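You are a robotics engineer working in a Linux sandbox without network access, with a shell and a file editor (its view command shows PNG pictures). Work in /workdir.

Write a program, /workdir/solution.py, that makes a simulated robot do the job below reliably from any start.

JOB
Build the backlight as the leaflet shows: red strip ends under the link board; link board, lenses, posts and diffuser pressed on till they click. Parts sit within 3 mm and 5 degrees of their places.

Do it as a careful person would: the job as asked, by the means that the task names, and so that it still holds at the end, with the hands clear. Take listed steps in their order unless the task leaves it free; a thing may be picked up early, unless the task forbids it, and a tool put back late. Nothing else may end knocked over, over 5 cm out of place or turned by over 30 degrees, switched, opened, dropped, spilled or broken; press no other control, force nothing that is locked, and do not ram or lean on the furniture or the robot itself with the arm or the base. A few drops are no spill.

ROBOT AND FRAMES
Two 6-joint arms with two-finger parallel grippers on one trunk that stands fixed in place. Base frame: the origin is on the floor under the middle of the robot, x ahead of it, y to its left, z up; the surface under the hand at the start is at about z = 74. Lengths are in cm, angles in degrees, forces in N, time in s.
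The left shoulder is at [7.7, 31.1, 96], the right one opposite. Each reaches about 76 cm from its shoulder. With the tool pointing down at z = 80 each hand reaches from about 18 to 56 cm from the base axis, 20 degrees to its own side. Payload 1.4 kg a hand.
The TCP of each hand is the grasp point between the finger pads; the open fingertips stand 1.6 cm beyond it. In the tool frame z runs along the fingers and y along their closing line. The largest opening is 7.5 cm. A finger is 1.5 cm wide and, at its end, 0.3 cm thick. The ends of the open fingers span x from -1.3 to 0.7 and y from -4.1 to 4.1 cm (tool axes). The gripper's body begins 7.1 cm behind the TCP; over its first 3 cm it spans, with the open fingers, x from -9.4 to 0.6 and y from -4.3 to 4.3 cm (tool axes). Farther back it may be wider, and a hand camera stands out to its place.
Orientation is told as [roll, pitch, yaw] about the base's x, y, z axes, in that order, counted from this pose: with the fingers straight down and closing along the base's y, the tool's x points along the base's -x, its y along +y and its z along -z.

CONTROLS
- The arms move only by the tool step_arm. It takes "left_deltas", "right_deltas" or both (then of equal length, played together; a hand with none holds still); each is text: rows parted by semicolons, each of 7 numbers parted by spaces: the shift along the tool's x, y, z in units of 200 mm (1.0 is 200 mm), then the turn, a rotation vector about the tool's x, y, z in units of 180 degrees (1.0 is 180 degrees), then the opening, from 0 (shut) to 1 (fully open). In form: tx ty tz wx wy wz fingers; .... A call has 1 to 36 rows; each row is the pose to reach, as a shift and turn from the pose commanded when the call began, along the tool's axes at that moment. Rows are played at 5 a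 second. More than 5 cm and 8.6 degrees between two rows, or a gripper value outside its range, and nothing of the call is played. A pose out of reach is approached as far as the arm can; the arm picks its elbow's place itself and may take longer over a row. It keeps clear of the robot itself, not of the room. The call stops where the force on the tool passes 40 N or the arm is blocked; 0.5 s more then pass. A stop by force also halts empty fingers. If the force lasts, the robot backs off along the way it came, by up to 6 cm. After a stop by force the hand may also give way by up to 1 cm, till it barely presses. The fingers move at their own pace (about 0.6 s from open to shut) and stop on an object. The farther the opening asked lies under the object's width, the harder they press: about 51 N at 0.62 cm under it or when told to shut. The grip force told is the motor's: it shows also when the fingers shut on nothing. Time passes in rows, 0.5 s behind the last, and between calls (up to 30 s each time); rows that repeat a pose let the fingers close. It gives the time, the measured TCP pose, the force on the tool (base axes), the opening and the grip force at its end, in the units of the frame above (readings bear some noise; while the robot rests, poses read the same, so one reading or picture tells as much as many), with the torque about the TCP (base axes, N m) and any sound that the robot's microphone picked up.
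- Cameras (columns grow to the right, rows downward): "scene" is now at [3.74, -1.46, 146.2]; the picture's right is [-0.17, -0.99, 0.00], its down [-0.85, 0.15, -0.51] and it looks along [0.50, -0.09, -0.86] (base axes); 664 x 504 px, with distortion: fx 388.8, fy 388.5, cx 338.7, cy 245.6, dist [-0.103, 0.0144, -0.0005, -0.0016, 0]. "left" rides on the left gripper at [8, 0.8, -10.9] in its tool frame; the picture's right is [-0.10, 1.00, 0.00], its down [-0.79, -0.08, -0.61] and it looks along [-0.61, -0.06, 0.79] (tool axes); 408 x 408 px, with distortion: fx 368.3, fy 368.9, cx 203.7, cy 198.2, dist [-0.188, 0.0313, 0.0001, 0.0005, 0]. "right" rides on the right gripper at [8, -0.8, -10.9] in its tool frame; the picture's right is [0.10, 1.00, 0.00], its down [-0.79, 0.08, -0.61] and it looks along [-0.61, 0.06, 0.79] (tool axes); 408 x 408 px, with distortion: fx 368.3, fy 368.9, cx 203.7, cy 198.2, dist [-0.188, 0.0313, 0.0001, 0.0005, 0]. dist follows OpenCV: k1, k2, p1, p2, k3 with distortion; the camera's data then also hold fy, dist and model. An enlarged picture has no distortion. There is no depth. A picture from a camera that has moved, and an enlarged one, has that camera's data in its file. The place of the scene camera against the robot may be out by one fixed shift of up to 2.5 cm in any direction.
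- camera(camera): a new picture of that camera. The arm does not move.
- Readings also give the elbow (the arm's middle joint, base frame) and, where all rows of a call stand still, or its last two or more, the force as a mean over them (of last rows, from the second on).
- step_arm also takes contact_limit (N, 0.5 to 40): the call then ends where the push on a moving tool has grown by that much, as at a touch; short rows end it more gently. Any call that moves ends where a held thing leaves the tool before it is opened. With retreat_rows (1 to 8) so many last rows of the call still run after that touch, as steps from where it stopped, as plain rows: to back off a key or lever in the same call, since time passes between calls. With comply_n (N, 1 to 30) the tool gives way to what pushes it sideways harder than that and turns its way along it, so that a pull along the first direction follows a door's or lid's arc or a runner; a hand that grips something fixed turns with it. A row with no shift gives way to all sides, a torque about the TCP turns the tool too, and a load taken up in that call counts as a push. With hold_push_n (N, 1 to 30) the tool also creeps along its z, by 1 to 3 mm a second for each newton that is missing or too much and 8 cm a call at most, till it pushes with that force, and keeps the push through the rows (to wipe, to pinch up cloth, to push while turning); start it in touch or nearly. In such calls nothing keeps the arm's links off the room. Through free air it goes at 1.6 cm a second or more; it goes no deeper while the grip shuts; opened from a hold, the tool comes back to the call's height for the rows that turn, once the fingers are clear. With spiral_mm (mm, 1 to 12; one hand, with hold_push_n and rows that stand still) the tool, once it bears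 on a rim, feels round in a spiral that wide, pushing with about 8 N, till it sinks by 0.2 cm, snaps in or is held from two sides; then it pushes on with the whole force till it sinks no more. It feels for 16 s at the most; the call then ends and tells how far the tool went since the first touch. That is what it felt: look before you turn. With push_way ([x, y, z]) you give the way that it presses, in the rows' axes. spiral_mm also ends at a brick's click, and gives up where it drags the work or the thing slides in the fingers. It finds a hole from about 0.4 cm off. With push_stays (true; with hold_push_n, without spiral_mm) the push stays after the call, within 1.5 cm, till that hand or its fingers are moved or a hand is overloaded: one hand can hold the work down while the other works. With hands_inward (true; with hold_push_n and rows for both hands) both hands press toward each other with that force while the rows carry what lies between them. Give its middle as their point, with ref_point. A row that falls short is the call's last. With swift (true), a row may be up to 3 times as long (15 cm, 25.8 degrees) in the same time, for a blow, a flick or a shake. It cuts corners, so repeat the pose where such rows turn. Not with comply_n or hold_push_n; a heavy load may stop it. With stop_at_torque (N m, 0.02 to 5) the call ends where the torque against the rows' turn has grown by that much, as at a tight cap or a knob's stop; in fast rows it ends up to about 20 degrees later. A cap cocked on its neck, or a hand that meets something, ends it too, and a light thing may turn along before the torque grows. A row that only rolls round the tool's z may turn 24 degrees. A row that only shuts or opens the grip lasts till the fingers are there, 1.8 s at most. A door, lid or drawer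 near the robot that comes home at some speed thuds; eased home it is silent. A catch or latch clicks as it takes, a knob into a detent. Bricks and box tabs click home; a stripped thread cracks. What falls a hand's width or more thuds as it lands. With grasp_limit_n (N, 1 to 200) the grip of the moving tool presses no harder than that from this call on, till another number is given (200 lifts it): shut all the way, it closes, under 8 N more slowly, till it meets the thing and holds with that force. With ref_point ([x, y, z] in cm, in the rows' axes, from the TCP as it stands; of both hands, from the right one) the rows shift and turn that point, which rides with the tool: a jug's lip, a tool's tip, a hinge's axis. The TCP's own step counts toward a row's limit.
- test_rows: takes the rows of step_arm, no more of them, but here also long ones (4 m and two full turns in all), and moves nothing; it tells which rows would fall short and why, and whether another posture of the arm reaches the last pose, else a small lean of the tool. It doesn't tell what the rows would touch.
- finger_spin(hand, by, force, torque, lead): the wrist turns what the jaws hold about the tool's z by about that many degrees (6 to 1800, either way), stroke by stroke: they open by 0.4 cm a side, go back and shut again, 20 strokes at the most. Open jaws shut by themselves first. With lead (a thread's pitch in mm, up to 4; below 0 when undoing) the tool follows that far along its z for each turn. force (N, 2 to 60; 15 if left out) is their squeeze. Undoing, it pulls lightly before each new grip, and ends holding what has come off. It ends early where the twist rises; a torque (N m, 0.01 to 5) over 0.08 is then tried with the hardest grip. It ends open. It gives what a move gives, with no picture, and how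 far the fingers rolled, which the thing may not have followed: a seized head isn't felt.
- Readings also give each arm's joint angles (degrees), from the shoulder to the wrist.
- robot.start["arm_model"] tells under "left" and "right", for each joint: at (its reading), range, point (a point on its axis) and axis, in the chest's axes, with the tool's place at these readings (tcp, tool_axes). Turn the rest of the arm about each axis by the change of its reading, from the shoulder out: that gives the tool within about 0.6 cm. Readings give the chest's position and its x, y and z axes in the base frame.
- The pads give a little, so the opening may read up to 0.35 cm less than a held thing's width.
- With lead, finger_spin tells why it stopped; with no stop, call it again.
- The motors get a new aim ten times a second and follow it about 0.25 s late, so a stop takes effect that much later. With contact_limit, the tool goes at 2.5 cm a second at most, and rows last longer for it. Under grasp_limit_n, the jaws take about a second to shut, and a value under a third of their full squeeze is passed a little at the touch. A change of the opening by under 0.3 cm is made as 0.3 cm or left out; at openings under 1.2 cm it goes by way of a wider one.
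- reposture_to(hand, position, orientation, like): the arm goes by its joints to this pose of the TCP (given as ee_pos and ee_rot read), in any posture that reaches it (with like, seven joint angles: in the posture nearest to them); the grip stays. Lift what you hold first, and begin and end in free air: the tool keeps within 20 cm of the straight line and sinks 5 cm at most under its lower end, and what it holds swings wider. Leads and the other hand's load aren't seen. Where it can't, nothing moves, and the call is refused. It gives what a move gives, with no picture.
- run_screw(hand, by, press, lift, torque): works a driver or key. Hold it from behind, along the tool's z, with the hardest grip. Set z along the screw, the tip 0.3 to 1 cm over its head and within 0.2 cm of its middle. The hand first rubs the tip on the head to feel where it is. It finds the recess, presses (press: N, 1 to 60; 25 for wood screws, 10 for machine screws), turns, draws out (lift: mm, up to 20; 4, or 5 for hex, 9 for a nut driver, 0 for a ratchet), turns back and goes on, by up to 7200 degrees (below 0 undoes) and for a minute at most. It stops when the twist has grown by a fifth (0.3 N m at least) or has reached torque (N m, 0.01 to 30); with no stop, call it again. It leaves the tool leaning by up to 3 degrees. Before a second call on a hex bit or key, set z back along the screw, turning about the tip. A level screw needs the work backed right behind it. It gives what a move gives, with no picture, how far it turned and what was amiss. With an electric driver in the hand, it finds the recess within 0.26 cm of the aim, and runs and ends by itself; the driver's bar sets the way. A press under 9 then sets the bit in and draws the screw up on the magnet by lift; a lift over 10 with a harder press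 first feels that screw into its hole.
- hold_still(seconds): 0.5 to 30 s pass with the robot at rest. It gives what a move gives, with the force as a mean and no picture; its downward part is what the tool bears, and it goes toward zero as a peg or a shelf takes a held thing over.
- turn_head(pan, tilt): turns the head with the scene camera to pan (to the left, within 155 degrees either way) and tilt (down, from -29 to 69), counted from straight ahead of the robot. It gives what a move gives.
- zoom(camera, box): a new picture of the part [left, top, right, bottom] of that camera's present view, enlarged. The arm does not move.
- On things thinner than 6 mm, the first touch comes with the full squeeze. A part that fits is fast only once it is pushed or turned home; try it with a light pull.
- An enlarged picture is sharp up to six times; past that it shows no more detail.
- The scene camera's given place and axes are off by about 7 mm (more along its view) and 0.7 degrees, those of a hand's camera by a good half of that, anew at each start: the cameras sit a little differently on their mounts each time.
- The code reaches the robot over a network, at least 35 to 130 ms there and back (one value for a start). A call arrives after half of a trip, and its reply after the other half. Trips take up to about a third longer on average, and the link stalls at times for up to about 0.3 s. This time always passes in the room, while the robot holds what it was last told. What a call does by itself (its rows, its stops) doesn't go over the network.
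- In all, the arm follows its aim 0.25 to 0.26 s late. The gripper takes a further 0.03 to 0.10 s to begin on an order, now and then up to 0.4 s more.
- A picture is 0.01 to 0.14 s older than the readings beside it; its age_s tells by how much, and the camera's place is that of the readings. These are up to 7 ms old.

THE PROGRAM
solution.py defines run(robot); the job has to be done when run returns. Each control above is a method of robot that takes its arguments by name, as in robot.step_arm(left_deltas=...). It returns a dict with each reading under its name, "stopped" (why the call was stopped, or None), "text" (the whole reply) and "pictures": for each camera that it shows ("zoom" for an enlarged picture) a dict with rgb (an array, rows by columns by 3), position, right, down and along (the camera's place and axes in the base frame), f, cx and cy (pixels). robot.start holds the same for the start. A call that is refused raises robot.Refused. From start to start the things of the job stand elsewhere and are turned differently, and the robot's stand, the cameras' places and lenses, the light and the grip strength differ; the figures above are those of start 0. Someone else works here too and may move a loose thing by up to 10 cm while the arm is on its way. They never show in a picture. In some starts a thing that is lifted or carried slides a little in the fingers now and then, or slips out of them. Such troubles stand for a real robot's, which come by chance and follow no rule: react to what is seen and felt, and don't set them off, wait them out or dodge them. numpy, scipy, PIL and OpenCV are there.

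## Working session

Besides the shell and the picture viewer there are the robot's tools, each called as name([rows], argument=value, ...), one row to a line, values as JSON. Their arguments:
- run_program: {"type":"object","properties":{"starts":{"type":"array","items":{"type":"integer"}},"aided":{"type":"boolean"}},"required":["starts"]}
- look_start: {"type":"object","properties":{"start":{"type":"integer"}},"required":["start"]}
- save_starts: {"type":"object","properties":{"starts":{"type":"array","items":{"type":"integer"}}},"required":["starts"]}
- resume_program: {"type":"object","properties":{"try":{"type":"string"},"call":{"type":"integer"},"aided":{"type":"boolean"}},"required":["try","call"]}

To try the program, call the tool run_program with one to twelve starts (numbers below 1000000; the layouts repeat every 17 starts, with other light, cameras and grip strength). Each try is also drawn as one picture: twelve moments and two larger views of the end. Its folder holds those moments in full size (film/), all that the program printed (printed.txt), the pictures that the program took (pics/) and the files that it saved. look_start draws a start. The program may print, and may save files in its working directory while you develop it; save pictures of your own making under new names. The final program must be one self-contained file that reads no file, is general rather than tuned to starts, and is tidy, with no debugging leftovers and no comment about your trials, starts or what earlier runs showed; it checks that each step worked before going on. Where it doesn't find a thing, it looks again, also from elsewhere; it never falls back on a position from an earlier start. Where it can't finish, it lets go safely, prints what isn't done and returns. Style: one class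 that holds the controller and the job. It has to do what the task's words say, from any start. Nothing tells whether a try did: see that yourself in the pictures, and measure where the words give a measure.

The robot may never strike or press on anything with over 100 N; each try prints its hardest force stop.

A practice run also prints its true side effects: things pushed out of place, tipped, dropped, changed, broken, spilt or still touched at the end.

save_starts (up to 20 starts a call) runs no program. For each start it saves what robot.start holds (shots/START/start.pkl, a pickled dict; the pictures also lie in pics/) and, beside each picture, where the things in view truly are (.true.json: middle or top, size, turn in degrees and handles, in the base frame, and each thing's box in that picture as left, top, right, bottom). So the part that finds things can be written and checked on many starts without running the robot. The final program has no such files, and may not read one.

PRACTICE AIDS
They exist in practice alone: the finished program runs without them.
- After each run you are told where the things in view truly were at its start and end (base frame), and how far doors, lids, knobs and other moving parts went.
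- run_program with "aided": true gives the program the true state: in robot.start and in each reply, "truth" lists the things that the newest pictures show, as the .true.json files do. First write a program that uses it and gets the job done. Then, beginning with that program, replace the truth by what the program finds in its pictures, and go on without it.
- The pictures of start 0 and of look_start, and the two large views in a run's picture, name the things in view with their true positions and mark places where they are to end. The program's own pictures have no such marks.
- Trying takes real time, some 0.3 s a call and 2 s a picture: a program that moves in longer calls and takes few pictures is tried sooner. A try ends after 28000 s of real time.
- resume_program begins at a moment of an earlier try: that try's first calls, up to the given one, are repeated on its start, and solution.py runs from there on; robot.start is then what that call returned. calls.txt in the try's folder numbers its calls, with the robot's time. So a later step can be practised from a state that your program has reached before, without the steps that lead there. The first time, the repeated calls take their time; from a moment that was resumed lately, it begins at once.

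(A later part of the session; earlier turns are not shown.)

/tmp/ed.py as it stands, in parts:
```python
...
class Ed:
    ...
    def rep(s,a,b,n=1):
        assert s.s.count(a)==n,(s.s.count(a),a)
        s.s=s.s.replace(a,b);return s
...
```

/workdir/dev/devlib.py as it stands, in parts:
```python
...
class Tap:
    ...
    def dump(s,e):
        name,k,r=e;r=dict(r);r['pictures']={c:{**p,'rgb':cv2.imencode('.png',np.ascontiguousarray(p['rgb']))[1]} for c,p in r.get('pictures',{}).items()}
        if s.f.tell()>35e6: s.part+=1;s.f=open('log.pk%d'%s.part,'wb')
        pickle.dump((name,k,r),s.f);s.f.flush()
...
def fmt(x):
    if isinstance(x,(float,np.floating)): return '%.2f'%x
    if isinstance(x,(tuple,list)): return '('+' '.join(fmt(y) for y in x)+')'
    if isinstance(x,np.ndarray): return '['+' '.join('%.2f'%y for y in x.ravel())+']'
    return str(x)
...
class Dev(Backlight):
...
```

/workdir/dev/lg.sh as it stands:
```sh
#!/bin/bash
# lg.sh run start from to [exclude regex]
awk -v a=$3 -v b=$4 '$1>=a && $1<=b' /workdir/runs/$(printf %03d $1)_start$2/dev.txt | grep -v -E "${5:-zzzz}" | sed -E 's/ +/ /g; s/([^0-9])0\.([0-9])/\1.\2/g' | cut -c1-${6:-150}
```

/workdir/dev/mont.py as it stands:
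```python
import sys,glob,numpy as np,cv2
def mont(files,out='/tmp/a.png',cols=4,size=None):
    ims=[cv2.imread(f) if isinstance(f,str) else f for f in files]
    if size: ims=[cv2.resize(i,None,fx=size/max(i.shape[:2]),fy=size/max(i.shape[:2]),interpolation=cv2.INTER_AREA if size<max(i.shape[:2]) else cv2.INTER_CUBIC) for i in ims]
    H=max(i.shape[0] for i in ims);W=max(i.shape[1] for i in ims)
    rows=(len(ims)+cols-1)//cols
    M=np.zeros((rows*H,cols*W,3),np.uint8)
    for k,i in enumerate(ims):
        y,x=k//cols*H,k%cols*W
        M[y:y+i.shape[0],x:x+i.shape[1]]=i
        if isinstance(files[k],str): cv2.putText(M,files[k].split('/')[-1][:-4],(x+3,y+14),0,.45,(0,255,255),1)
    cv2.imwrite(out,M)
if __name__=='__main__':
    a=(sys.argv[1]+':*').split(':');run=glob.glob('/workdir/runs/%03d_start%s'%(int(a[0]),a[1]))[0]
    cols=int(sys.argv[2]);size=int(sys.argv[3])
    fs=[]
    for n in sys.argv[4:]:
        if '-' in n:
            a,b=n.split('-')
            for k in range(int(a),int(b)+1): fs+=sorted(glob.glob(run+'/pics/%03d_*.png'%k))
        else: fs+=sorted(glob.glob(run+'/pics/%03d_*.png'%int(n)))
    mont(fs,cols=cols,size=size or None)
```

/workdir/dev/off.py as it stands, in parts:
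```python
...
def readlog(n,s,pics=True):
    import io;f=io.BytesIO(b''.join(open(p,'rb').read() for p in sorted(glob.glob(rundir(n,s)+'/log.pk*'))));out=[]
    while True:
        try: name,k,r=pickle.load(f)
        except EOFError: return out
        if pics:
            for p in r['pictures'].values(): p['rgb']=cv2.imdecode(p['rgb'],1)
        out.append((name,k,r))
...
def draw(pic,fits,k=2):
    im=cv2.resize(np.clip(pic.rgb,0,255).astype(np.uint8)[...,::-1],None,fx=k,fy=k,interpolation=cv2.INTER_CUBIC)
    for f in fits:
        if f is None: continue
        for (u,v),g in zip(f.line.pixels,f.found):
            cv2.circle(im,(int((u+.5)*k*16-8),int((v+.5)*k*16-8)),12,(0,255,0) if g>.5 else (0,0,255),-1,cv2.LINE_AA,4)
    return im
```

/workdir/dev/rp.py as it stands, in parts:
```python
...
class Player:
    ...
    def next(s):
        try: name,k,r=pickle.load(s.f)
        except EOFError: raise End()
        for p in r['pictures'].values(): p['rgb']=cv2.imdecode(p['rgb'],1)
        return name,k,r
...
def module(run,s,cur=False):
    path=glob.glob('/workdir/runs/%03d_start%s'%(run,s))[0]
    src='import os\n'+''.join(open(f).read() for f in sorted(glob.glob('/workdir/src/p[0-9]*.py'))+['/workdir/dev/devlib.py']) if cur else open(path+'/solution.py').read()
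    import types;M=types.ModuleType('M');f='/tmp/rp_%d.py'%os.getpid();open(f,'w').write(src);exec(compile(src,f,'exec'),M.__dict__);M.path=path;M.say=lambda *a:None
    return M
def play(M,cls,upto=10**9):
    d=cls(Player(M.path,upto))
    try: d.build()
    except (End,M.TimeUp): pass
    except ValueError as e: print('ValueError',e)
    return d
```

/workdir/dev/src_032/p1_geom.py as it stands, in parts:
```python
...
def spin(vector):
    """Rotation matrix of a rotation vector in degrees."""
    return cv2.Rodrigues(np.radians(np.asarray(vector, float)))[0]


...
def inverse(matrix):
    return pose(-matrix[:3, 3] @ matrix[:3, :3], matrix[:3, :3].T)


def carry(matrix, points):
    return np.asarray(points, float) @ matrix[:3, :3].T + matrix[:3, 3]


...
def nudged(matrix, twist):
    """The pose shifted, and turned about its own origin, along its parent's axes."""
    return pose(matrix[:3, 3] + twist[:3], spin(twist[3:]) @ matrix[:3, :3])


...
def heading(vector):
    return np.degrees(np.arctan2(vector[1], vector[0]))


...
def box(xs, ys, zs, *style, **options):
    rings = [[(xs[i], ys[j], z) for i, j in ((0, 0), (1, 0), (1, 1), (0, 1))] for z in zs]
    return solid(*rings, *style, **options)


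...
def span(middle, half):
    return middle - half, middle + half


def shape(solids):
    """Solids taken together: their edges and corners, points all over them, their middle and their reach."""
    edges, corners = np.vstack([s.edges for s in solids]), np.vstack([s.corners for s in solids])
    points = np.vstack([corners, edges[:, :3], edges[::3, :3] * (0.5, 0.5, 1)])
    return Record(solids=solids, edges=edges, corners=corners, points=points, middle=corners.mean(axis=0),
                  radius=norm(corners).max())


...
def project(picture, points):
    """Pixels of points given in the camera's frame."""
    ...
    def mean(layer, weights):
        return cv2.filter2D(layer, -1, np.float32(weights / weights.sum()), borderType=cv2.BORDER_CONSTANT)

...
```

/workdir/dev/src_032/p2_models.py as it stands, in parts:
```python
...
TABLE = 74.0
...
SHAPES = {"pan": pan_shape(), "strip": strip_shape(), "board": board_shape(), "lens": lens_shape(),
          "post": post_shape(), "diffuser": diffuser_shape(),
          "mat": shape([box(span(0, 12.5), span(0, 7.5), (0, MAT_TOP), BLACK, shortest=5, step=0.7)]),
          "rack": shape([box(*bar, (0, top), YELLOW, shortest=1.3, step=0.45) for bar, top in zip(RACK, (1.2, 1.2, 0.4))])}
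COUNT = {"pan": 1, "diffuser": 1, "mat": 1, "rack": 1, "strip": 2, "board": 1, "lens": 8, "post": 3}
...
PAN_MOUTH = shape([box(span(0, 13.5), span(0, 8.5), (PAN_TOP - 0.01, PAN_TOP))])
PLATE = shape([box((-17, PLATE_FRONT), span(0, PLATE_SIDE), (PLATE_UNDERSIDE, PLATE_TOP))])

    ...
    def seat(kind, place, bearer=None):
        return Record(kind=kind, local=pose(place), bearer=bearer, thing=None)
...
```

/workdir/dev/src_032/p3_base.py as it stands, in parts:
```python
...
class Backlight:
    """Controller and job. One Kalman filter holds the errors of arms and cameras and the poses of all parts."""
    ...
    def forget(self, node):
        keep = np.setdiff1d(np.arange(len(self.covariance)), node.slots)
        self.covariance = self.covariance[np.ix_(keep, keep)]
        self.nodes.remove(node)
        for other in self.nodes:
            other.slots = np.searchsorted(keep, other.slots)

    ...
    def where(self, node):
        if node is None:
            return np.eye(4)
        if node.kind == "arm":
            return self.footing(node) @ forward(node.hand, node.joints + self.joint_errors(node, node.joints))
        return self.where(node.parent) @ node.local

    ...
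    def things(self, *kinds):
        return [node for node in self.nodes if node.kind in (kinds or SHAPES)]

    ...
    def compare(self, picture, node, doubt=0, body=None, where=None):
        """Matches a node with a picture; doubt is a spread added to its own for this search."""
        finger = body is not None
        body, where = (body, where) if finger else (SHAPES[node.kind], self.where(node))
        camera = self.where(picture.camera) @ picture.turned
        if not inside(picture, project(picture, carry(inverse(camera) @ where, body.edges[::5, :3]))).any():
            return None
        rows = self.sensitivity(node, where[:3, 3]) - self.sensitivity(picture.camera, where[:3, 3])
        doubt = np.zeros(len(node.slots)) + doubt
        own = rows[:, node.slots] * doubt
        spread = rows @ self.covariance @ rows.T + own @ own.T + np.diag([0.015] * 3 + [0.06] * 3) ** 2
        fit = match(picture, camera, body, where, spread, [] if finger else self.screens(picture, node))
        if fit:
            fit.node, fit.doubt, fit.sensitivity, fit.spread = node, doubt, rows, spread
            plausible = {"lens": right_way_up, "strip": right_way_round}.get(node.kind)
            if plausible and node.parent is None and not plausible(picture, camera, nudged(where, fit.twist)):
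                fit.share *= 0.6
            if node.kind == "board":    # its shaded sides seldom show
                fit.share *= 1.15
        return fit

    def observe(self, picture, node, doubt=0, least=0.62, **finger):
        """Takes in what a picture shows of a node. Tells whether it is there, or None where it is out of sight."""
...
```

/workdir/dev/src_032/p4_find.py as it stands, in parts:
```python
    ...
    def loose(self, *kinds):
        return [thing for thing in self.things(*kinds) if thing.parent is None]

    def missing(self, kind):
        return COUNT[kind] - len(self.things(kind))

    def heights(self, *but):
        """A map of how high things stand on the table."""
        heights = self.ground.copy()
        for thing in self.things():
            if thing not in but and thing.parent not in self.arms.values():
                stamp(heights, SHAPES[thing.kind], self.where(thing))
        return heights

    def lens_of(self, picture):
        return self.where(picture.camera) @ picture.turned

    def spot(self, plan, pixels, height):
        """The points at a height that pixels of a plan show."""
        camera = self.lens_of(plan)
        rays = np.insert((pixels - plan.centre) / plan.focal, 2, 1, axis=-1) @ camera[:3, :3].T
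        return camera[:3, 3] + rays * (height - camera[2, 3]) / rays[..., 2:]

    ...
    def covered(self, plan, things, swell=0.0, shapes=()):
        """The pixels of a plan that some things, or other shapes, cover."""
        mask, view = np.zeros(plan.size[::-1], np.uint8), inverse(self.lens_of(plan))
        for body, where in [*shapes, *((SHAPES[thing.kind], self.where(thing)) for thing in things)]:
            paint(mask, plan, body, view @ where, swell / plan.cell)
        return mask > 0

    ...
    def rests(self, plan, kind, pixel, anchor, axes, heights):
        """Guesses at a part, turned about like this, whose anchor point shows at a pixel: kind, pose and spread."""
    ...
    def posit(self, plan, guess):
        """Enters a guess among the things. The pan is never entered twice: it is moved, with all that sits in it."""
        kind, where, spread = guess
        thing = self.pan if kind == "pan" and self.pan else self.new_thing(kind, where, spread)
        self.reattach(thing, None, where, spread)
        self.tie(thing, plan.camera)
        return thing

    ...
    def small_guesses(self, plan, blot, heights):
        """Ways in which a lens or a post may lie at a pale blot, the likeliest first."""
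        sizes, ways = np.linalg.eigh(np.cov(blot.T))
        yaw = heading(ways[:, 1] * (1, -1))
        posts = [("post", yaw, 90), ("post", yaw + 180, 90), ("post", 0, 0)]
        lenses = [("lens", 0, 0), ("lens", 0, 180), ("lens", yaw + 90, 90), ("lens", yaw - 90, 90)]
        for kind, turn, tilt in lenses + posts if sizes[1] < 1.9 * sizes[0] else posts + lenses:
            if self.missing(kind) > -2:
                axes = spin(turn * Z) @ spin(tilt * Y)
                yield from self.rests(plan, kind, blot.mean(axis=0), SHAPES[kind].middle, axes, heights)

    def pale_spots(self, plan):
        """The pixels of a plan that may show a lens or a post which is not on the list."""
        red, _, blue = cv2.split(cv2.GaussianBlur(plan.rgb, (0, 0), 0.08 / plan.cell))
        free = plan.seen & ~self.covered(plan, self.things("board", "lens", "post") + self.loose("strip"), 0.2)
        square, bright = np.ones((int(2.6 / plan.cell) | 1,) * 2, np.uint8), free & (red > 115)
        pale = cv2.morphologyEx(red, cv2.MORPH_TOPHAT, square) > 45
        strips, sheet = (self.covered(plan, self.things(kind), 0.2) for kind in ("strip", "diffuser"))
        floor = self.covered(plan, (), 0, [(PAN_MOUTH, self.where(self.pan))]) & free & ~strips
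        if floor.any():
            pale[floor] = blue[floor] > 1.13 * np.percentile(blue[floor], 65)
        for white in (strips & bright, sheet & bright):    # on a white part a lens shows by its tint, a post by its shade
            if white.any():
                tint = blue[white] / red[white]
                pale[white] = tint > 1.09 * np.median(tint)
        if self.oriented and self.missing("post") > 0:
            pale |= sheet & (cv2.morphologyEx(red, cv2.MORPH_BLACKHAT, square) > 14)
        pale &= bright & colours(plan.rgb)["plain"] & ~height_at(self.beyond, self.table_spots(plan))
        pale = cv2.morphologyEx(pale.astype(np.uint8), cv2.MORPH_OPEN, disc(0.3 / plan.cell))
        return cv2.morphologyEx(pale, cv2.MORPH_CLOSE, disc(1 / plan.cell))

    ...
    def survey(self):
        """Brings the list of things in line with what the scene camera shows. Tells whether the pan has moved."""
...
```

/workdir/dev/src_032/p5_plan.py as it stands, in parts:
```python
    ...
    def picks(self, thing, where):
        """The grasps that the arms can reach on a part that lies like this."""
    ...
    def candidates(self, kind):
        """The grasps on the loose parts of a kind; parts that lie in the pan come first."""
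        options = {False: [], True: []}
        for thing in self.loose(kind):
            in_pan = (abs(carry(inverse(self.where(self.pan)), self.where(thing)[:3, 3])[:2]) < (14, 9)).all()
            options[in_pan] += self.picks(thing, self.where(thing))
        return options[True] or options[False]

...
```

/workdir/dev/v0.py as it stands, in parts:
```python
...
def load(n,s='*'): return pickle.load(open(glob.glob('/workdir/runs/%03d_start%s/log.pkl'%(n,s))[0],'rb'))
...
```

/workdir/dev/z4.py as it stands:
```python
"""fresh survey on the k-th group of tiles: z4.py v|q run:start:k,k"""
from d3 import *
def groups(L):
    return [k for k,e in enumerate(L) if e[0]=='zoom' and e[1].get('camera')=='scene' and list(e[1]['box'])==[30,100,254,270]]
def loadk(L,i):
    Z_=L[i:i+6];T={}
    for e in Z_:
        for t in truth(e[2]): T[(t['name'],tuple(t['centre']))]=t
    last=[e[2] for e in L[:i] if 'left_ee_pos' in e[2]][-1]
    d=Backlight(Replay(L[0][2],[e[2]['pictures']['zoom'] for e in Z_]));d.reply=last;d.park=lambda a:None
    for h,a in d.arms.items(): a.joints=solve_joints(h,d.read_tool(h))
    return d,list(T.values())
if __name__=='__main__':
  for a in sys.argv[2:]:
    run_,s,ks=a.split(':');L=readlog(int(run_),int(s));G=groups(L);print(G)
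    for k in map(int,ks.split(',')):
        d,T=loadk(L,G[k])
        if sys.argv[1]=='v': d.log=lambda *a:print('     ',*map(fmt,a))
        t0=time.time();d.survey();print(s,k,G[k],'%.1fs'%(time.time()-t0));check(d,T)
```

View /tmp/a.png

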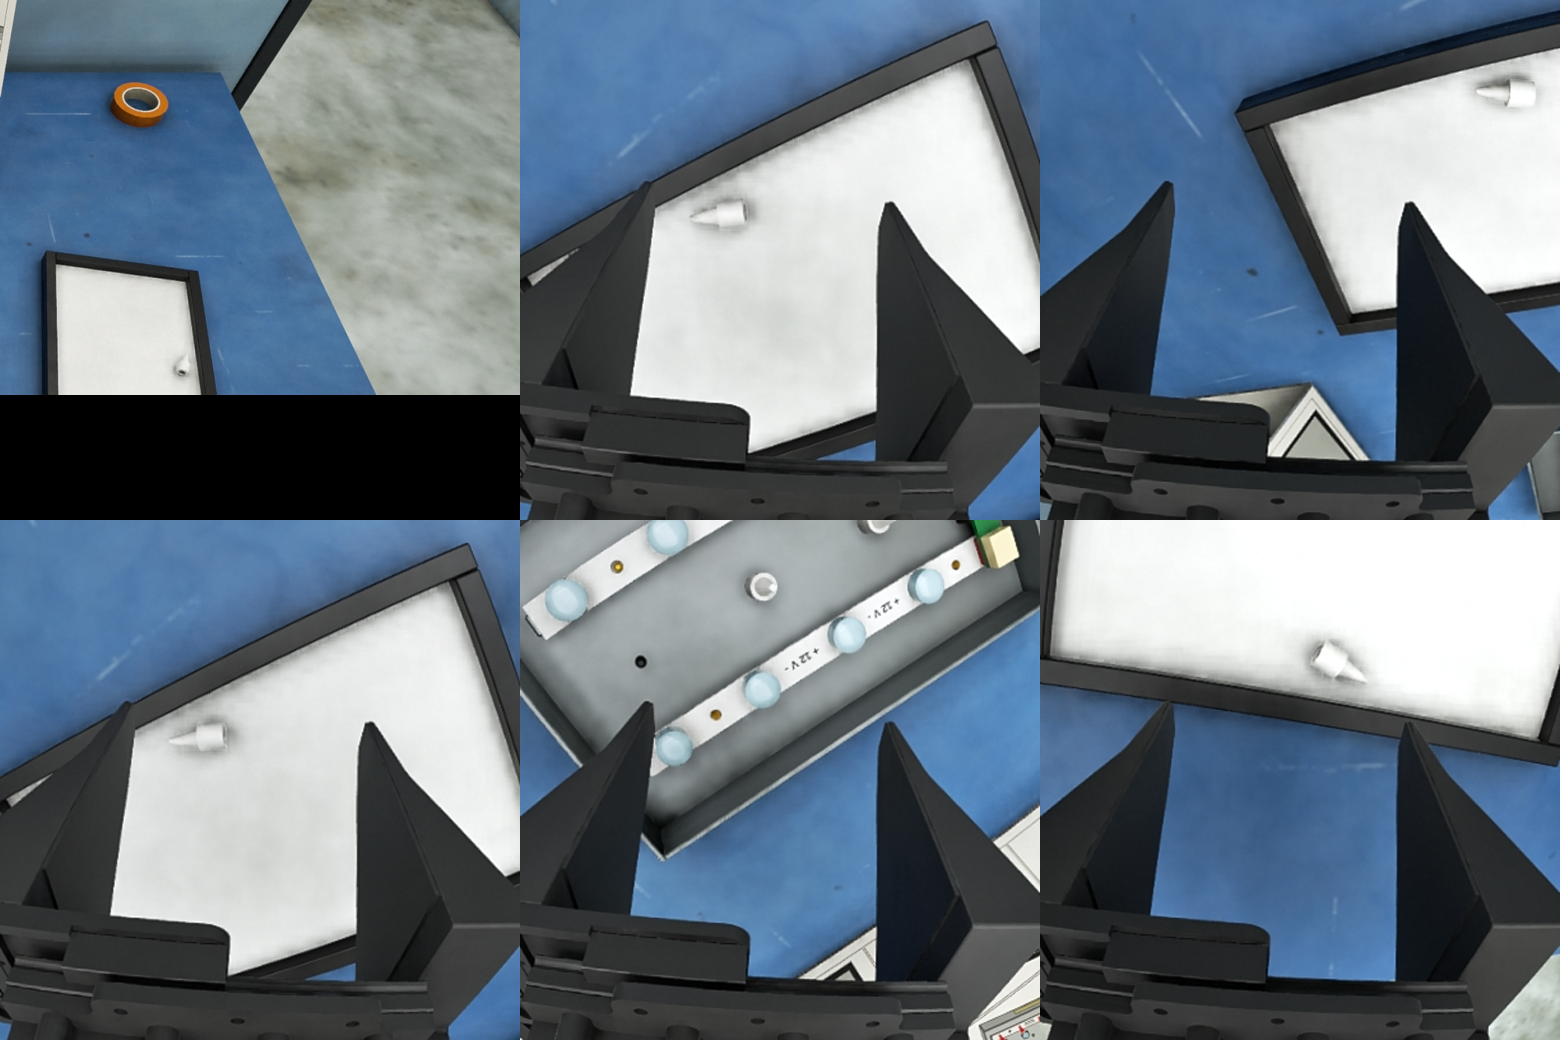

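```bash
cd /workdir/dev; export PYTHONPATH=$PYTHONPATH:.; for c in 710 712 732 734 796 798 859; do bash lg.sh 32 97 $c $c "zzz" 120 | grep -E "blot|guess|obs" | awk '/blot/{b=$0} /-4[0-9]\./{if(b){print b;b=""};print}' ; done; cat rp.py
```

```text
710 1149 blot .98 7.63
710 1149 guess post [45.27 -44.00 75.67] 90.13 .44
710 1149 guess post [43.23 -43.19 75.67] 90.01 .43
710 1149 guess post [44.15 -43.55 75.01] .27 .39
710 1149 guess lens [44.27 -43.60 75.01] .27 .50
710 1149 guess lens [44.28 -43.61 76.06] 179.74 .33
710 1149 guess lens [44.40 -43.06 75.92] 90.26 .39
710 1149 guess lens [43.99 -44.09 75.91] 89.74 .50
710 1149 blot .75 3.39
710 1149 guess lens [45.06 -43.90 75.01] .29 .71
710 1149 guess lens [45.07 -43.91 76.06] 179.68 .31
710 1149 guess lens [44.49 -43.61 75.91] 90.04 .29
710 1149 guess lens [45.46 -44.13 75.91] 90.03 .36
710 1149 guess post [45.56 -42.93 75.68] 90.34 .42
710 1149 guess post [45.50 -42.92 75.66] 81.24 .57
710 1149 guess post [44.51 -44.86 75.66] 89.73 .58
710 1149 guess post [44.92 -43.85 75.01] .27 .25
710 1149 blot .56 2.07
710 1149 guess post [44.08 -42.28 75.68] 90.40 .52
710 1149 guess post [42.62 -43.92 75.66] 89.71 .45
710 1149 guess post [43.27 -43.06 75.01] .29 .25
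712 1156 obs False lens 849 [44.46 -43.83 75.01] .45 44 s4
734 1228 obs False lens 849 [44.50 -43.80 75.01] .49 48 s9
734 1228 obs False lens 849 [44.50 -43.80 75.01] .23 40 s3
734 1228 blot .91 4.90
734 1228 guess lens [44.84 -44.06 75.02] .29 .22
734 1228 guess lens [44.83 -44.04 76.07] 179.75 .26
734 1228 guess lens [44.93 -43.66 75.92] 90.28 .41
734 1228 guess lens [44.77 -44.76 75.91] 89.72 .39
734 1228 guess post [45.93 -44.26 75.67] 90.07 .32
734 1228 guess post [43.75 -43.95 75.67] 90.12 .40
734 1228 guess post [44.86 -44.29 75.02] .28 .43
796 1406 blot .98 7.27
796 1406 guess post [45.44 -43.90 75.67] 90.15 .52
796 1406 guess post [43.35 -43.23 75.67] 90.07 .65
796 1406 guess post [44.30 -43.52 75.02] .28 .47
796 1406 guess lens [44.42 -43.57 75.02] .28 .52
796 1406 guess lens [44.43 -43.58 76.07] 179.73 .33
796 1406 guess lens [44.51 -43.01 75.92] 90.26 .61
796 1406 guess lens [44.17 -44.07 75.91] 89.73 .72
798 1412 obs False lens 1450 [44.37 -44.12 75.92] .59 38 s1
798 1412 obs False lens 1450 [44.37 -44.12 75.92] .59 52 s7
798 1412 blot .97 6.73
798 1412 guess post [45.34 -43.87 75.68] 90.12 .43
798 1412 guess post [43.23 -43.26 75.67] 90.01 .62
798 1412 guess post [44.15 -43.60 75.02] .27 .62
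798 1412 guess lens [44.32 -43.55 75.02] .28 .69
798 1412 guess lens [44.34 -43.55 76.07] 179.74 .37
798 1412 guess lens [44.36 -43.05 75.92] 90.27 .69
798 1412 guess lens [44.06 -44.12 75.92] 89.68 .44
798 1412 blot .58 1.71
798 1412 guess post [45.46 -42.74 75.68] 90.25 .40
798 1412 guess post [45.42 -42.76 75.67] 81.73 .22
798 1412 guess post [45.42 -44.93 75.67] 89.78 .55
798 1412 guess post [45.28 -43.86 75.02] .27 .39
859 1604 blot .98 7.42
859 1604 guess post [45.40 -43.88 75.67] 90.03 .50
859 1604 guess post [43.32 -43.17 75.67] 90.13 .71
859 1604 guess post [44.26 -43.48 75.02] .29 .55
859 1604 guess lens [44.38 -43.53 75.02] .28 .60
859 1604 guess lens [44.39 -43.54 76.07] 179.70 .39
859 1604 guess lens [44.48 -42.98 75.92] 90.27 .51
859 1604 guess lens [44.13 -44.03 75.92] 89.74 .56
859 1604 blot .86 2.02
859 1604 guess post [56.40 -43.95 75.69] 90.29 .68
859 1604 guess post [56.04 -46.11 75.68] 89.73 .00
859 1604 guess post [55.89 -44.95 75.03] .29 .29
859 1604 guess lens [56.30 -45.04 75.03] .27 .00
859 1604 guess lens [56.29 -45.03 75.53] 33.17 .00
859 1604 guess lens [56.34 -45.06 76.08] 179.68 .00
859 1604 guess lens [55.92 -44.93 76.20] 148.89 .00
859 1604 guess lens [55.49 -44.90 75.93] 89.90 .16
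859 1604 guess lens [56.58 -45.08 75.93] 90.08 -.14
"""replay of a recorded run with the code it was run with (or with the present src: cur=True)"""
import os,sys,glob,pickle
os.environ['OFFLINE']='1';os.environ['OPENBLAS_NUM_THREADS']='1'
import numpy as np,cv2
from mont import mont
class End(Exception): pass
class Player:
    Refused=KeyError
    def __init__(s,path,upto=10**9): import io;s.f=io.BytesIO(b''.join(open(p,'rb').read() for p in sorted(glob.glob(path+'/log.pk*'))));s.n=0;s.truth=[];s.upto=upto;s.start=s.next()[2];s.off=0
    def next(s):
        try: name,k,r=pickle.load(s.f)
        except EOFError: raise End()
        for p in r['pictures'].values(): p['rgb']=cv2.imdecode(p['rgb'],1)
        return name,k,r
    def __getattr__(s,name):
        def call(**k):
            if s.n>=s.upto: raise End()
            n,kk,r=s.next();s.n+=1
            if n!=name: print('DIVERGED at',s.n,n,name);raise End()
            if r.get('pictures'):
                T=r.get('truth',[]);s.truth=T['things'] if isinstance(T,dict) else T
            return r
        return call
def module(run,s,cur=False):
    path=glob.glob('/workdir/runs/%03d_start%s'%(run,s))[0]
    src='import os\n'+''.join(open(f).read() for f in sorted(glob.glob('/workdir/src/p[0-9]*.py'))+['/workdir/dev/devlib.py']) if cur else open(path+'/solution.py').read()
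    import types;M=types.ModuleType('M');f='/tmp/rp_%d.py'%os.getpid();open(f,'w').write(src);exec(compile(src,f,'exec'),M.__dict__);M.path=path;M.say=lambda *a:None
    return M
def play(M,cls,upto=10**9):
    d=cls(Player(M.path,upto))
    try: d.build()
    except (End,M.TimeUp): pass
    except ValueError as e: print('ValueError',e)
    return d
```

```bash
cd /workdir/dev; export PYTHONPATH=$PYTHONPATH:.; cat > g1.py <<'E'
"""store the states before find_small at some calls"""
from rp import *
import copy,pickle
run,st,ns=int(sys.argv[1]),sys.argv[2],[int(x) for x in sys.argv[3].split(',')]
M=module(run,st)
class D(M.Dev):
    def find_small(s,plan):
        if s.robot.n in ns:
            st_={k:v for k,v in vars(s).items() if k not in('robot','numbers','rolls','last','target')}
            pickle.dump((st_,plan,s.robot.truth,s.robot.start),open('/tmp/st_%s_%d.pk'%(st,s.robot.n),'wb'));print('saved',s.robot.n,flush=True)
        return M.Dev.find_small(s,plan)
play(M,D,max(ns)+1)
E
time python3 g1.py 32 97 660,681,710,712,734,761,796,798,816,859; bash lg.sh 32 97 860 868 zzz
```

```text
saved 660
saved 681
saved 710
saved 712
saved 734
saved 761
saved 796
saved 798
saved 816
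saved 859
866 1616 at grasp [-.03 -.06 -.00 .07 -.16 .30]
867 1616 target err [.02 .02 .09] tilt 90/90
868 1618 width 1.17 [-.02 -.08 -.01 -.14 -.24 -.22]
real	4m24.727s
user	4m21.132s
sys	0m3.511s
```

```bash
cd /workdir/dev; export PYTHONPATH=$PYTHONPATH:.; cat > g2.py <<'E'
from off import *
def restore(st,n):
    v,plan,T,start=pickle.load(open('/tmp/st_%s_%d.pk'%(st,n),'rb'))
    d=Backlight.__new__(Backlight);vars(d).update(v);d.numbers=itertools.count(10000);d.robot=Record(start=start);return d,plan,T
if __name__=='__main__':
  ims=[]
  for n in (660,681,710,734,761,796,798,816,859):
    d,plan,T=restore('97',n)
    for t in d.loose('lens','post'): d.forget(t)
    dif=d.things('diffuser')[0];W=d.where(dif)
    pale=d.pale_spots(plan)
    p=np.array([44.7,-43.7,75.6]);px=project(plan,carry(inverse(d.lens_of(plan)),p)).astype(int);r=int(3.5/plan.cell)
    im=np.clip(plan.rgb,0,255).astype(np.uint8).copy()
    im=np.pad(im,((r,r),(r,r),(0,0)))[px[1]:px[1]+2*r,px[0]:px[0]+2*r];m=np.pad(pale,r)[px[1]:px[1]+2*r,px[0]:px[0]+2*r]
    im=cv2.resize(im,(400,400),interpolation=cv2.INTER_CUBIC);m=cv2.resize(m,(400,400),interpolation=cv2.INTER_NEAREST)
    cv2.drawContours(im,cv2.findContours(m,cv2.RETR_LIST,cv2.CHAIN_APPROX_NONE)[0],-1,(255,0,0),1)
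    ims.append(im)
  mont(ims,cols=5,size=320)
E
python3 g2.py
```

```text
(no output)
```

View /tmp/a.png

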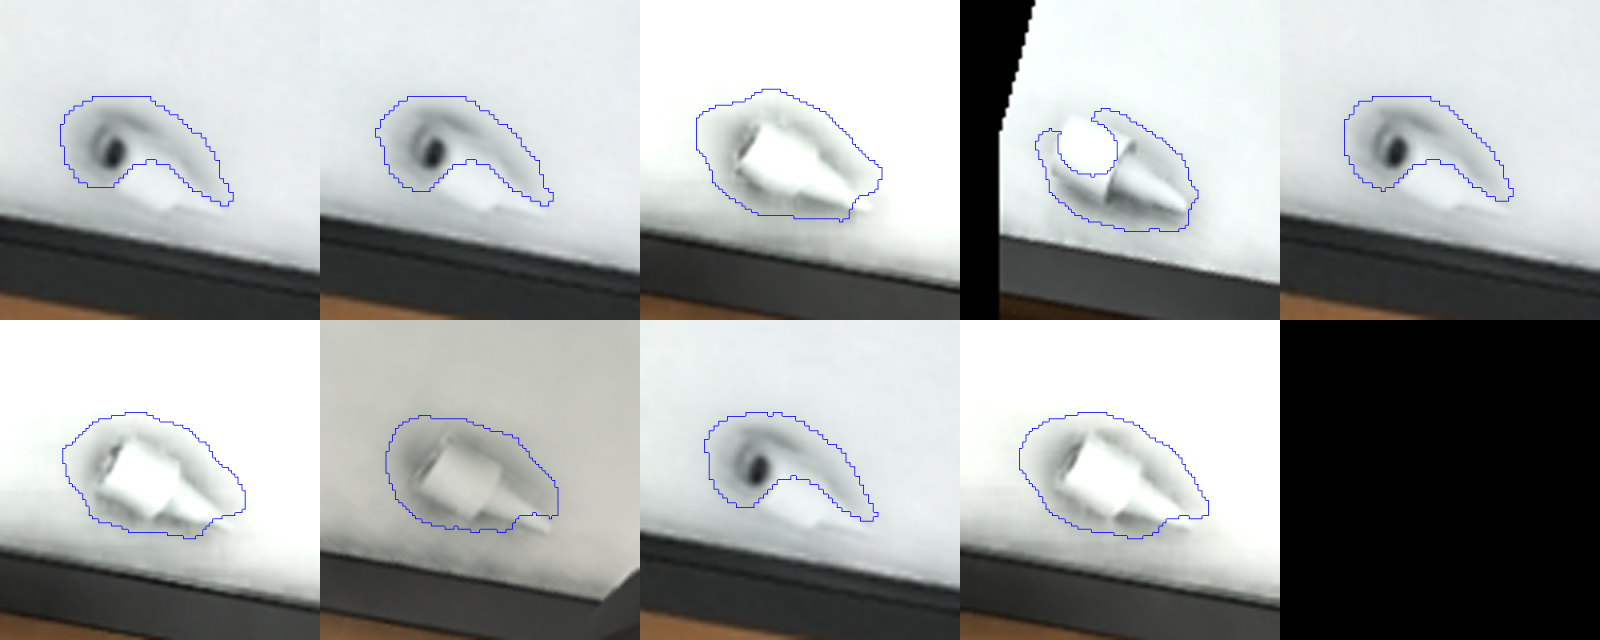

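```bash
cd /workdir/dev; export PYTHONPATH=$PYTHONPATH:.; cat > g3.py <<'E'
from g2 import *
import off
ims=[]
for n in (660,710,734,796,798,859):
    d,plan,T=restore('97',n)
    for t in d.loose('lens','post'): d.forget(t)
    pale=d.pale_spots(plan)
    p=np.array([44.7,-43.7,75.6]);px=project(plan,carry(inverse(d.lens_of(plan)),p)).astype(int);r=int(3.5/plan.cell)
    near=cv2.circle(np.zeros_like(pale),tuple(map(int,px)),int(2.5/plan.cell),1,-1)&pale
    blot=np.argwhere(near)[:,::-1]
    heights=cv2.morphologyEx(d.heights(*d.things("lens", "post")), cv2.MORPH_OPEN, np.ones((5, 5), np.uint8))
    res=[]
    for turn,tilt in [(t,90) for t in range(0,360,30)]+[(0,0)]:
        g=next(d.rests(plan,'post',blot.mean(0),SHAPES['post'].middle,spin(turn*Z)@spin(tilt*Y),heights))
        th=d.posit(plan,g);f=d.compare(plan,th);W=nudged(d.where(th),f.twist);d.forget(th)
        res.append((f.share-.004*f.surprise,turn,tilt,heading(W[:3,2]),carry(W,1.35*Z),f))
    print(n,' '.join('%d:%.2f'%(r[1],r[0]) for r in res))
    b=max(res,key=lambda r:r[0]);print('   best',b[:5])
    im=draw(plan,[b[5]],4)[...,::-1];R=4*r;im=np.pad(im,((R,R),(R,R),(0,0)))[4*px[1]:4*px[1]+2*R,4*px[0]:4*px[0]+2*R];ims.append(cv2.resize(im,(500,500)))
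mont(ims,cols=3,size=500)
E
python3 g3.py
```

```text
660 0:0.54 30:0.25 60:0.38 90:0.47 120:0.58 150:0.47 180:0.54 210:0.60 240:0.62 270:0.41 300:0.47 330:0.59 0:0.65
   best (np.float64(0.6520924021608377), 0, 0, np.float64(-137.95706318950732), array([ 44.08, -43.5 ,  76.4 ]))
710 0:0.39 30:0.34 60:0.49 90:0.57 120:0.35 150:0.50 180:0.36 210:0.44 240:0.57 270:0.46 300:0.47 330:0.61 0:0.49
   best (np.float64(0.6058380570241091), 330, 90, np.float64(-27.896545501590996), array([ 44.59, -43.86,  75.64]))
734 0:0.51 30:0.29 60:0.48 90:0.58 120:0.42 150:0.32 180:0.35 210:0.38 240:0.44 270:0.51 300:0.41 330:0.73 0:0.49
   best (np.float64(0.726637746790156), 330, 90, np.float64(-28.85399587562911), array([ 44.78, -44.02,  75.67]))
796 0:0.49 30:0.46 60:0.54 90:0.51 120:0.44 150:0.52 180:0.40 210:0.56 240:0.63 270:0.49 300:0.47 330:0.68 0:0.54
   best (np.float64(0.6789024367321406), 330, 90, np.float64(-26.699403479178102), array([ 44.84, -43.9 ,  75.63]))
798 0:0.46 30:0.44 60:0.52 90:0.55 120:0.34 150:0.39 180:0.35 210:0.42 240:0.46 270:0.54 300:0.38 330:0.48 0:0.65
   best (np.float64(0.6547343400929602), 0, 0, np.float64(30.17725296760551), array([ 44.12, -43.71,  76.35]))
859 0:0.52 30:0.42 60:0.46 90:0.50 120:0.39 150:0.52 180:0.44 210:0.45 240:0.60 270:0.47 300:0.38 330:0.72 0:0.64
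   best (np.float64(0.7174406710073498), 330, 90, np.float64(-27.111103909209657), array([ 44.85, -43.86,  75.63]))
```

View /tmp/a.png

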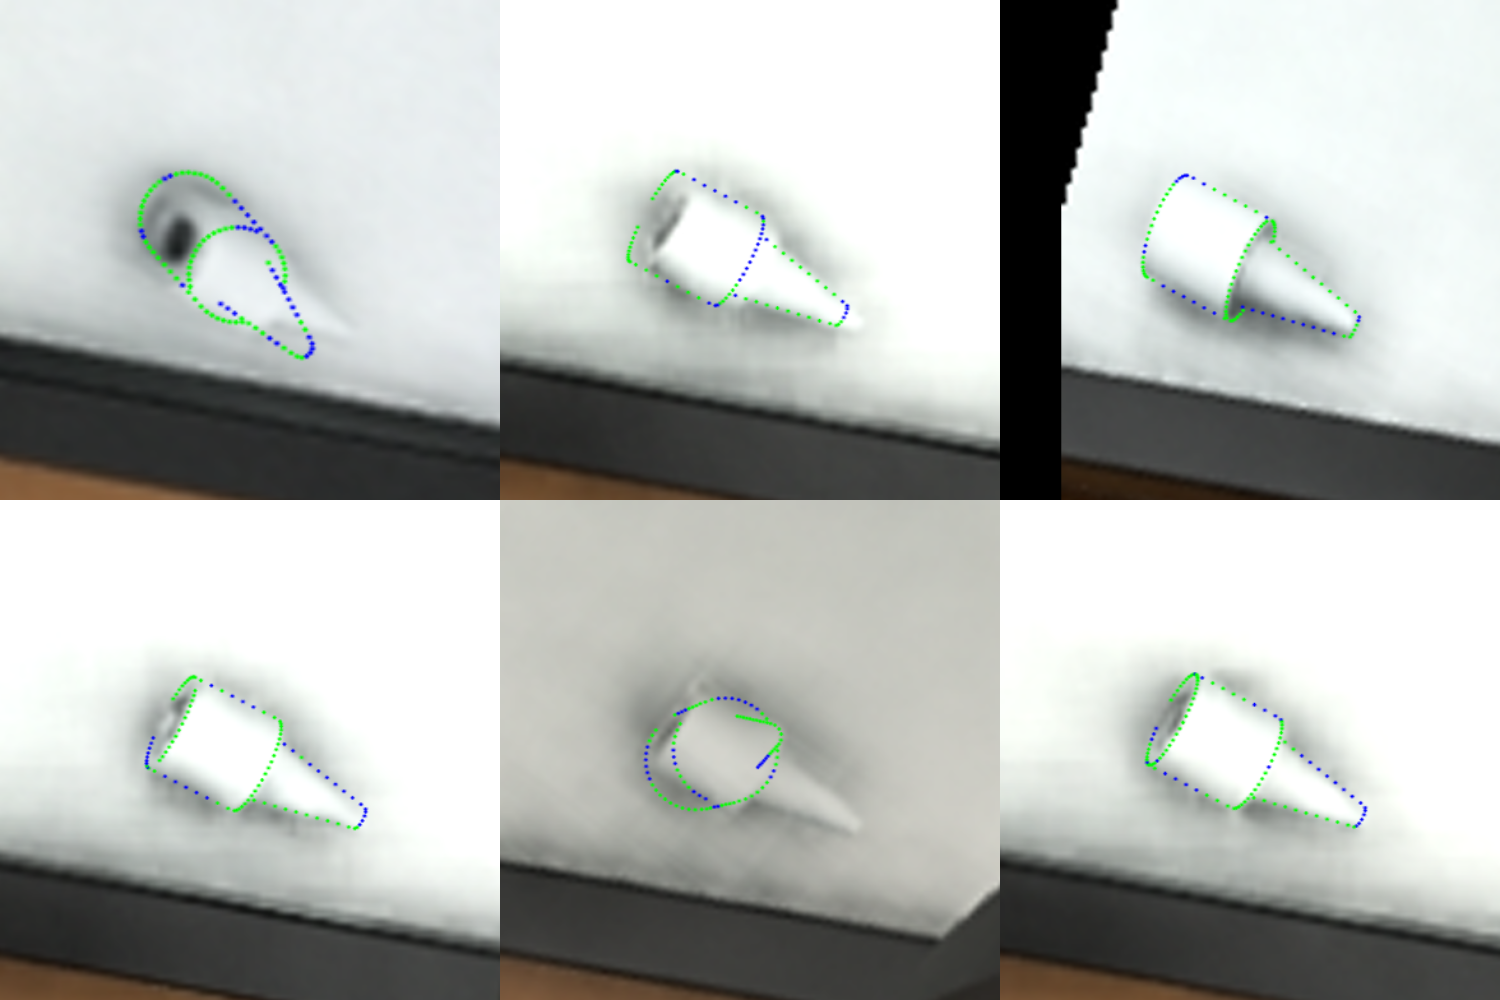

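```bash
cd /workdir/dev; export PYTHONPATH=$PYTHONPATH:.; cat ed.py; python3 - <<'E'
from ed import Ed
with Ed('p2') as e:
    e.rep('''PLATE = shape(''','''SHEET = shape([box(span(0, 12.1), span(0, 7.1), (1.09, 1.1))])    # of the diffuser, less the shade of its frame
PLATE = shape(''')
with Ed('p3') as e:
    e.rep('''            if node.kind == "board":    # its shaded sides seldom show
                fit.share *= 1.15
''','''            if node.kind == "board":    # its shaded sides seldom show
                fit.share *= 1.15
            if node.kind == "post" and node.parent is None and self.within("diffuser", where[:3, 3]):    # white on white
                fit.share *= 1.2
''')
with Ed('p4') as e:
    e.rep('''    def heights(self, *but):''','''    def within(self, kind, point):
        """Whether a point lies over the pan or over the loose diffuser."""
        return any((abs(carry(inverse(self.where(thing)), point)[:2]) < (14, 9)).all() for thing in self.loose(kind))

    def heights(self, *but):''')
    e.rep('''        lenses = [("lens", 0, 0), (''','''        if self.within("diffuser", self.spot(plan, blot.mean(axis=0), TABLE + 1.5)):    # it can only have fallen there
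            posts = [("post", yaw + turn, 90) for turn in (0, 180, 25, 205, -25, 155)]
        lenses = [("lens", 0, 0), (''')
    e.rep('''            if self.missing(kind) > -2:
''','''            if self.missing(kind) > -2 and any(seat.kind == kind and not seat.thing for seat in self.seats):
''')
    e.rep('''        if self.oriented and self.missing("post") > 0:
            pale |= sheet & (cv2.morphologyEx(red, cv2.MORPH_BLACKHAT, square) > 14)
''','''        if self.oriented and self.missing("post") > 0:
            sheet = self.covered(plan, (), 0, [(SHEET, self.where(thing)) for thing in self.loose("diffuser")])
            pale |= sheet & (cv2.morphologyEx(red, cv2.MORPH_BLACKHAT, square) > 14)
''')
with Ed('p5') as e:
    e.rep('''            in_pan = (abs(carry(inverse(self.where(self.pan)), self.where(thing)[:3, 3])[:2]) < (14, 9)).all()
            options[in_pan] += self.picks(thing, self.where(thing))
''','''            options[self.within("pan", self.where(thing)[:3, 3])] += self.picks(thing, self.where(thing))
''')
E
cat > g4.py <<'E'
from g2 import *
for n in (660,681,710,712,734,761,796,798,816,859):
    d,plan,T=restore('97',n)
    for t in d.loose('lens','post'): d.forget(t)
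    t0=time.time();d.find_small(plan)
    print(n,'%.1fs'%(time.time()-t0),[(t.kind,fmt(carry(d.where(t),1.35*Z)),round(heading(d.where(t)[:3,2])),fmt(d.compare(plan,t).share)) for t in d.loose('lens','post')])
E
python3 g4.py
```

```text
import sys
class Ed:
    def __init__(s,p): s.p='/workdir/src/'+[f for f in __import__('os').listdir('/workdir/src') if f.startswith(p)][0];s.s=open(s.p).read()
    def rep(s,a,b,n=1):
        assert s.s.count(a)==n,(s.s.count(a),a)
        s.s=s.s.replace(a,b);return s
    def between(s,a,b,new):
        i=s.s.index(a);j=s.s.index(b,i) if b else len(s.s);s.s=s.s[:i]+new+s.s[j:];return s
    def __enter__(s): return s
    def __exit__(s,t,*a):
        if t is None: open(s.p,'w').write(s.s)
660 0.9s [('post', '[43.97 -44.20 75.64]', -123, '0.72')]
681 0.8s [('post', '[44.63 -43.83 75.72]', -36, '0.71')]
710 0.8s [('post', '[44.66 -43.82 75.58]', -34, '0.75')]
712 0.8s [('post', '[44.76 -44.11 75.68]', -25, '0.76')]
734 0.7s [('post', '[44.78 -44.00 75.67]', -28, '0.88')]
761 0.6s [('post', '[44.79 -43.58 75.74]', -25, '0.69')]
796 0.5s [('post', '[44.84 -43.93 75.65]', -25, '0.82')]
798 0.6s [('post', '[44.68 -44.00 75.61]', -26, '0.77')]
816 0.6s [('post', '[44.70 -43.76 75.72]', -36, '0.72')]
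859 0.6s [('post', '[44.85 -43.86 75.64]', -27, '0.86')]
```

```bash
cd /workdir/dev; export PYTHONPATH=$PYTHONPATH:.; cat > g5.py <<'E'
from z4 import *
COUNT['post']=4
for dd in sorted(glob.glob('/workdir/runs/%03d_start*'%int(sys.argv[1]))):
    s=int(dd.split('start')[-1]);L=readlog(int(sys.argv[1]),s);G=groups(L)
    d,T=loadk(L,G[1]);d.oriented=True;d.survey()
    print(s,d.missing('post'),[(t.kind,fmt(d.where(t)[:3,3])) for t in d.loose('post','lens') if d.within('diffuser',d.where(t)[:3,3])],flush=True)
E
(python3 g5.py 32 > /tmp/g5a.txt 2>&1 &  python3 g5.py 29 > /tmp/g5b.txt 2>&1; wait); cat /tmp/g5a.txt /tmp/g5b.txt
```

```text
100 1 []
101 1 []
85 1 []
86 1 []
88 1 []
90 1 []
91 1 []
93 1 []
94 1 []
95 1 []
97 1 []
98 1 []
68 0 []
69 1 []
70 1 []
71 1 []
72 1 []
73 1 []
75 1 []
78 1 []
79 1 []
80 1 []
82 1 []
84 1 []
```

```bash
cd /workdir/dev; export PYTHONPATH=$PYTHONPATH:.; bash lg.sh 32 88 612 700 "guess|blot|peak" 170 | head -90
```

```text
619 936 SURVEY moved False {}
620 936 inspect ((s .98 118 0) (s .95 132 2) (b .96 217 0) (l .96 50 0) (l .94 50 0) (l 1.00 50 0) (l .98 50 0) (l .98 45 0) (l 1.00 49 0) (l 1.00 50 0) (l .94 49 2) (p .
620 936 ==== SEAT 14 diffuser
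620 936 pick diffuser right [40.59 -54.21 73.91] .39 1.32 1.16 [-.02 8.32 2.85] .14 False
622 945 obs False diffuser 17 [40.59 -54.21 73.91] .01 78 s0
622 945 obs False diffuser 17 [40.59 -54.21 73.91] .04 57 s5
622 945 NOTE the diffuser does not lie as it did
624 949 pick diffuser right [49.55 -52.61 74.05] .48 .98 1.16 [.02 8.32 2.85] .02 False
626 953 obs False diffuser 148 [49.55 -52.61 74.05] .03 65 s2
626 953 obs False diffuser 148 [49.55 -52.61 74.05] .06 44 s8
626 953 NOTE the diffuser does not lie as it did
628 957 pick diffuser right [43.14 -47.33 74.03] .85 1.40 1.16 [.06 -8.32 2.91] 5.99 False
636 967 at grasp [.13 .00 .07 -.07 -.10 .18]
636 967 target err [-.09 1.21 .06] tilt 0/0
637 969 width 1.15 [-.03 .12 -.07 -.10 -.09 -.17]
639 971 hold ((.97 38 0) (.93 58 0)) [-.04 -.01 -.09 .07 .66 -.22]
639 971 true err [-.17 1.26 .21] tilt 1/0
639 971 holding .58 None
641 976 hold ((.90 43 0) (.90 43 0)) [-.03 .00 .03 .13 .45 .03]
641 976 true err [-.62 -1.21 .21] tilt 1/2
641 976 seat ()
644 978 hold ((1.00 37 0) (.90 41 0)) [-.19 .00 .05 .04 -.75 .07]
644 978 true err [-.53 -.93 .13] tilt 1/2
644 978 seat ()
647 980 hold ((.97 37 0) (.86 37 0)) [-.01 .00 -.00 .02 .01 .01]
647 980 true err [-.57 -.95 .11] tilt 0/0
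647 980 seat ()
648 980 miss .35 [.22 .05 .00 .17 -.60 .02]
650 982 hold ((.97 37 0) (.97 30 0)) [.00 -.00 -.01 .00 .02 -.02]
650 982 true err [-.57 -.85 .12] tilt 0/0
650 982 seat ()
651 982 miss .36 [.22 .05 .00 .27 -.63 .03]
653 983 hold ((.97 37 0) (.89 37 0)) [-.01 -.00 -.00 .02 .05 -.00]
653 983 true err [-.54 -.95 .15] tilt 0/0
653 983 seat ()
654 983 miss .29 [.18 .13 .00 .47 -.48 .08]
656 985 hold ((.97 37 0) (.97 39 0)) [-.01 .00 -.00 .02 .03 .02]
656 985 true err [-.57 -.91 .10] tilt 0/0
656 985 seat ()
657 985 miss .26 [.18 .11 .00 .47 -.58 .08]
659 986 hold ((.97 37 0) (.97 30 0)) [-.00 -.00 -.02 -.01 .13 .00]
659 986 true err [-.56 -.92 .11] tilt 0/0
659 986 seat ()
660 986 miss .26 [.17 .11 .00 .51 -.58 .11]
662 988 hold ((.97 37 0) (.90 41 0)) [.00 .00 -.01 .02 .01 -.00]
662 988 true err [-.65 -.92 .12] tilt 0/0
662 988 seat ()
663 988 miss .26 [.18 .12 .00 .43 -.50 .05]
665 990 hold ((.97 37 0) (.86 35 0)) [.02 -.00 -.01 .00 -.11 .02]
665 990 true err [-.67 -.95 .14] tilt 0/0
665 990 seat ()
666 990 miss .28 [.19 .13 .00 .50 -.51 .06]
667 992 down [-.13 -.13 .59 -.62 .46 .00]
668 992 hold ((.96 37 0) (.90 44 0)) [-.03 -.00 -.01 .01 .28 .04]
668 992 true err [-.61 -.92 .11] tilt 1/2
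668 992 seat ()
669 992 seen down [-.12 -.13 .60 -1.57 1.15 .05]
670 994 pushed [-.16 -.16 .58 -1.64 1.21 .00]
675 1004 check True .81 [.17 .07 .37 -.25 -1.50 .28]
675 1004 NOTE the diffuser is not down on its place
683 1008 SURVEY moved False {}
684 1008 inspect ((s) (s) (b) (l) (l) (l) (l) (l) (l) (l) (l) (p) (p) (p))
684 1008 ==== SEAT 14 diffuser
684 1008 pick diffuser right [42.25 -15.65 76.69] .36 .85 1.16 [-.02 -8.32 2.85] 1.56 False
691 1020 at grasp [-.06 -.05 -.04 -.07 .29 .01]
691 1020 target err [-.02 .00 -.03] tilt 2/2
692 1022 width 1.15 [.08 .02 .04 -.20 .21 -.01]
694 1024 hold ((1.00 36 1) (1.00 36 0)) [.04 -.01 -.01 -.00 1.19 -.10]
694 1024 true err [.09 .04 .06] tilt 3/2
694 1024 holding .48 None
696 1026 hold ((1.00 36 0) (1.00 36 0)) [-.02 .00 .00 .17 .44 -.03]
696 1026 true err [.06 .01 .19] tilt 0/2
696 1026 seat ()
699 1028 hold ((1.00 36 0) (1.00 36 0)) [.07 -.00 -.01 -.06 -.90 .07]
699 1028 true err [.02 .07 .09] tilt 1/1
699 1028 seat ()
```

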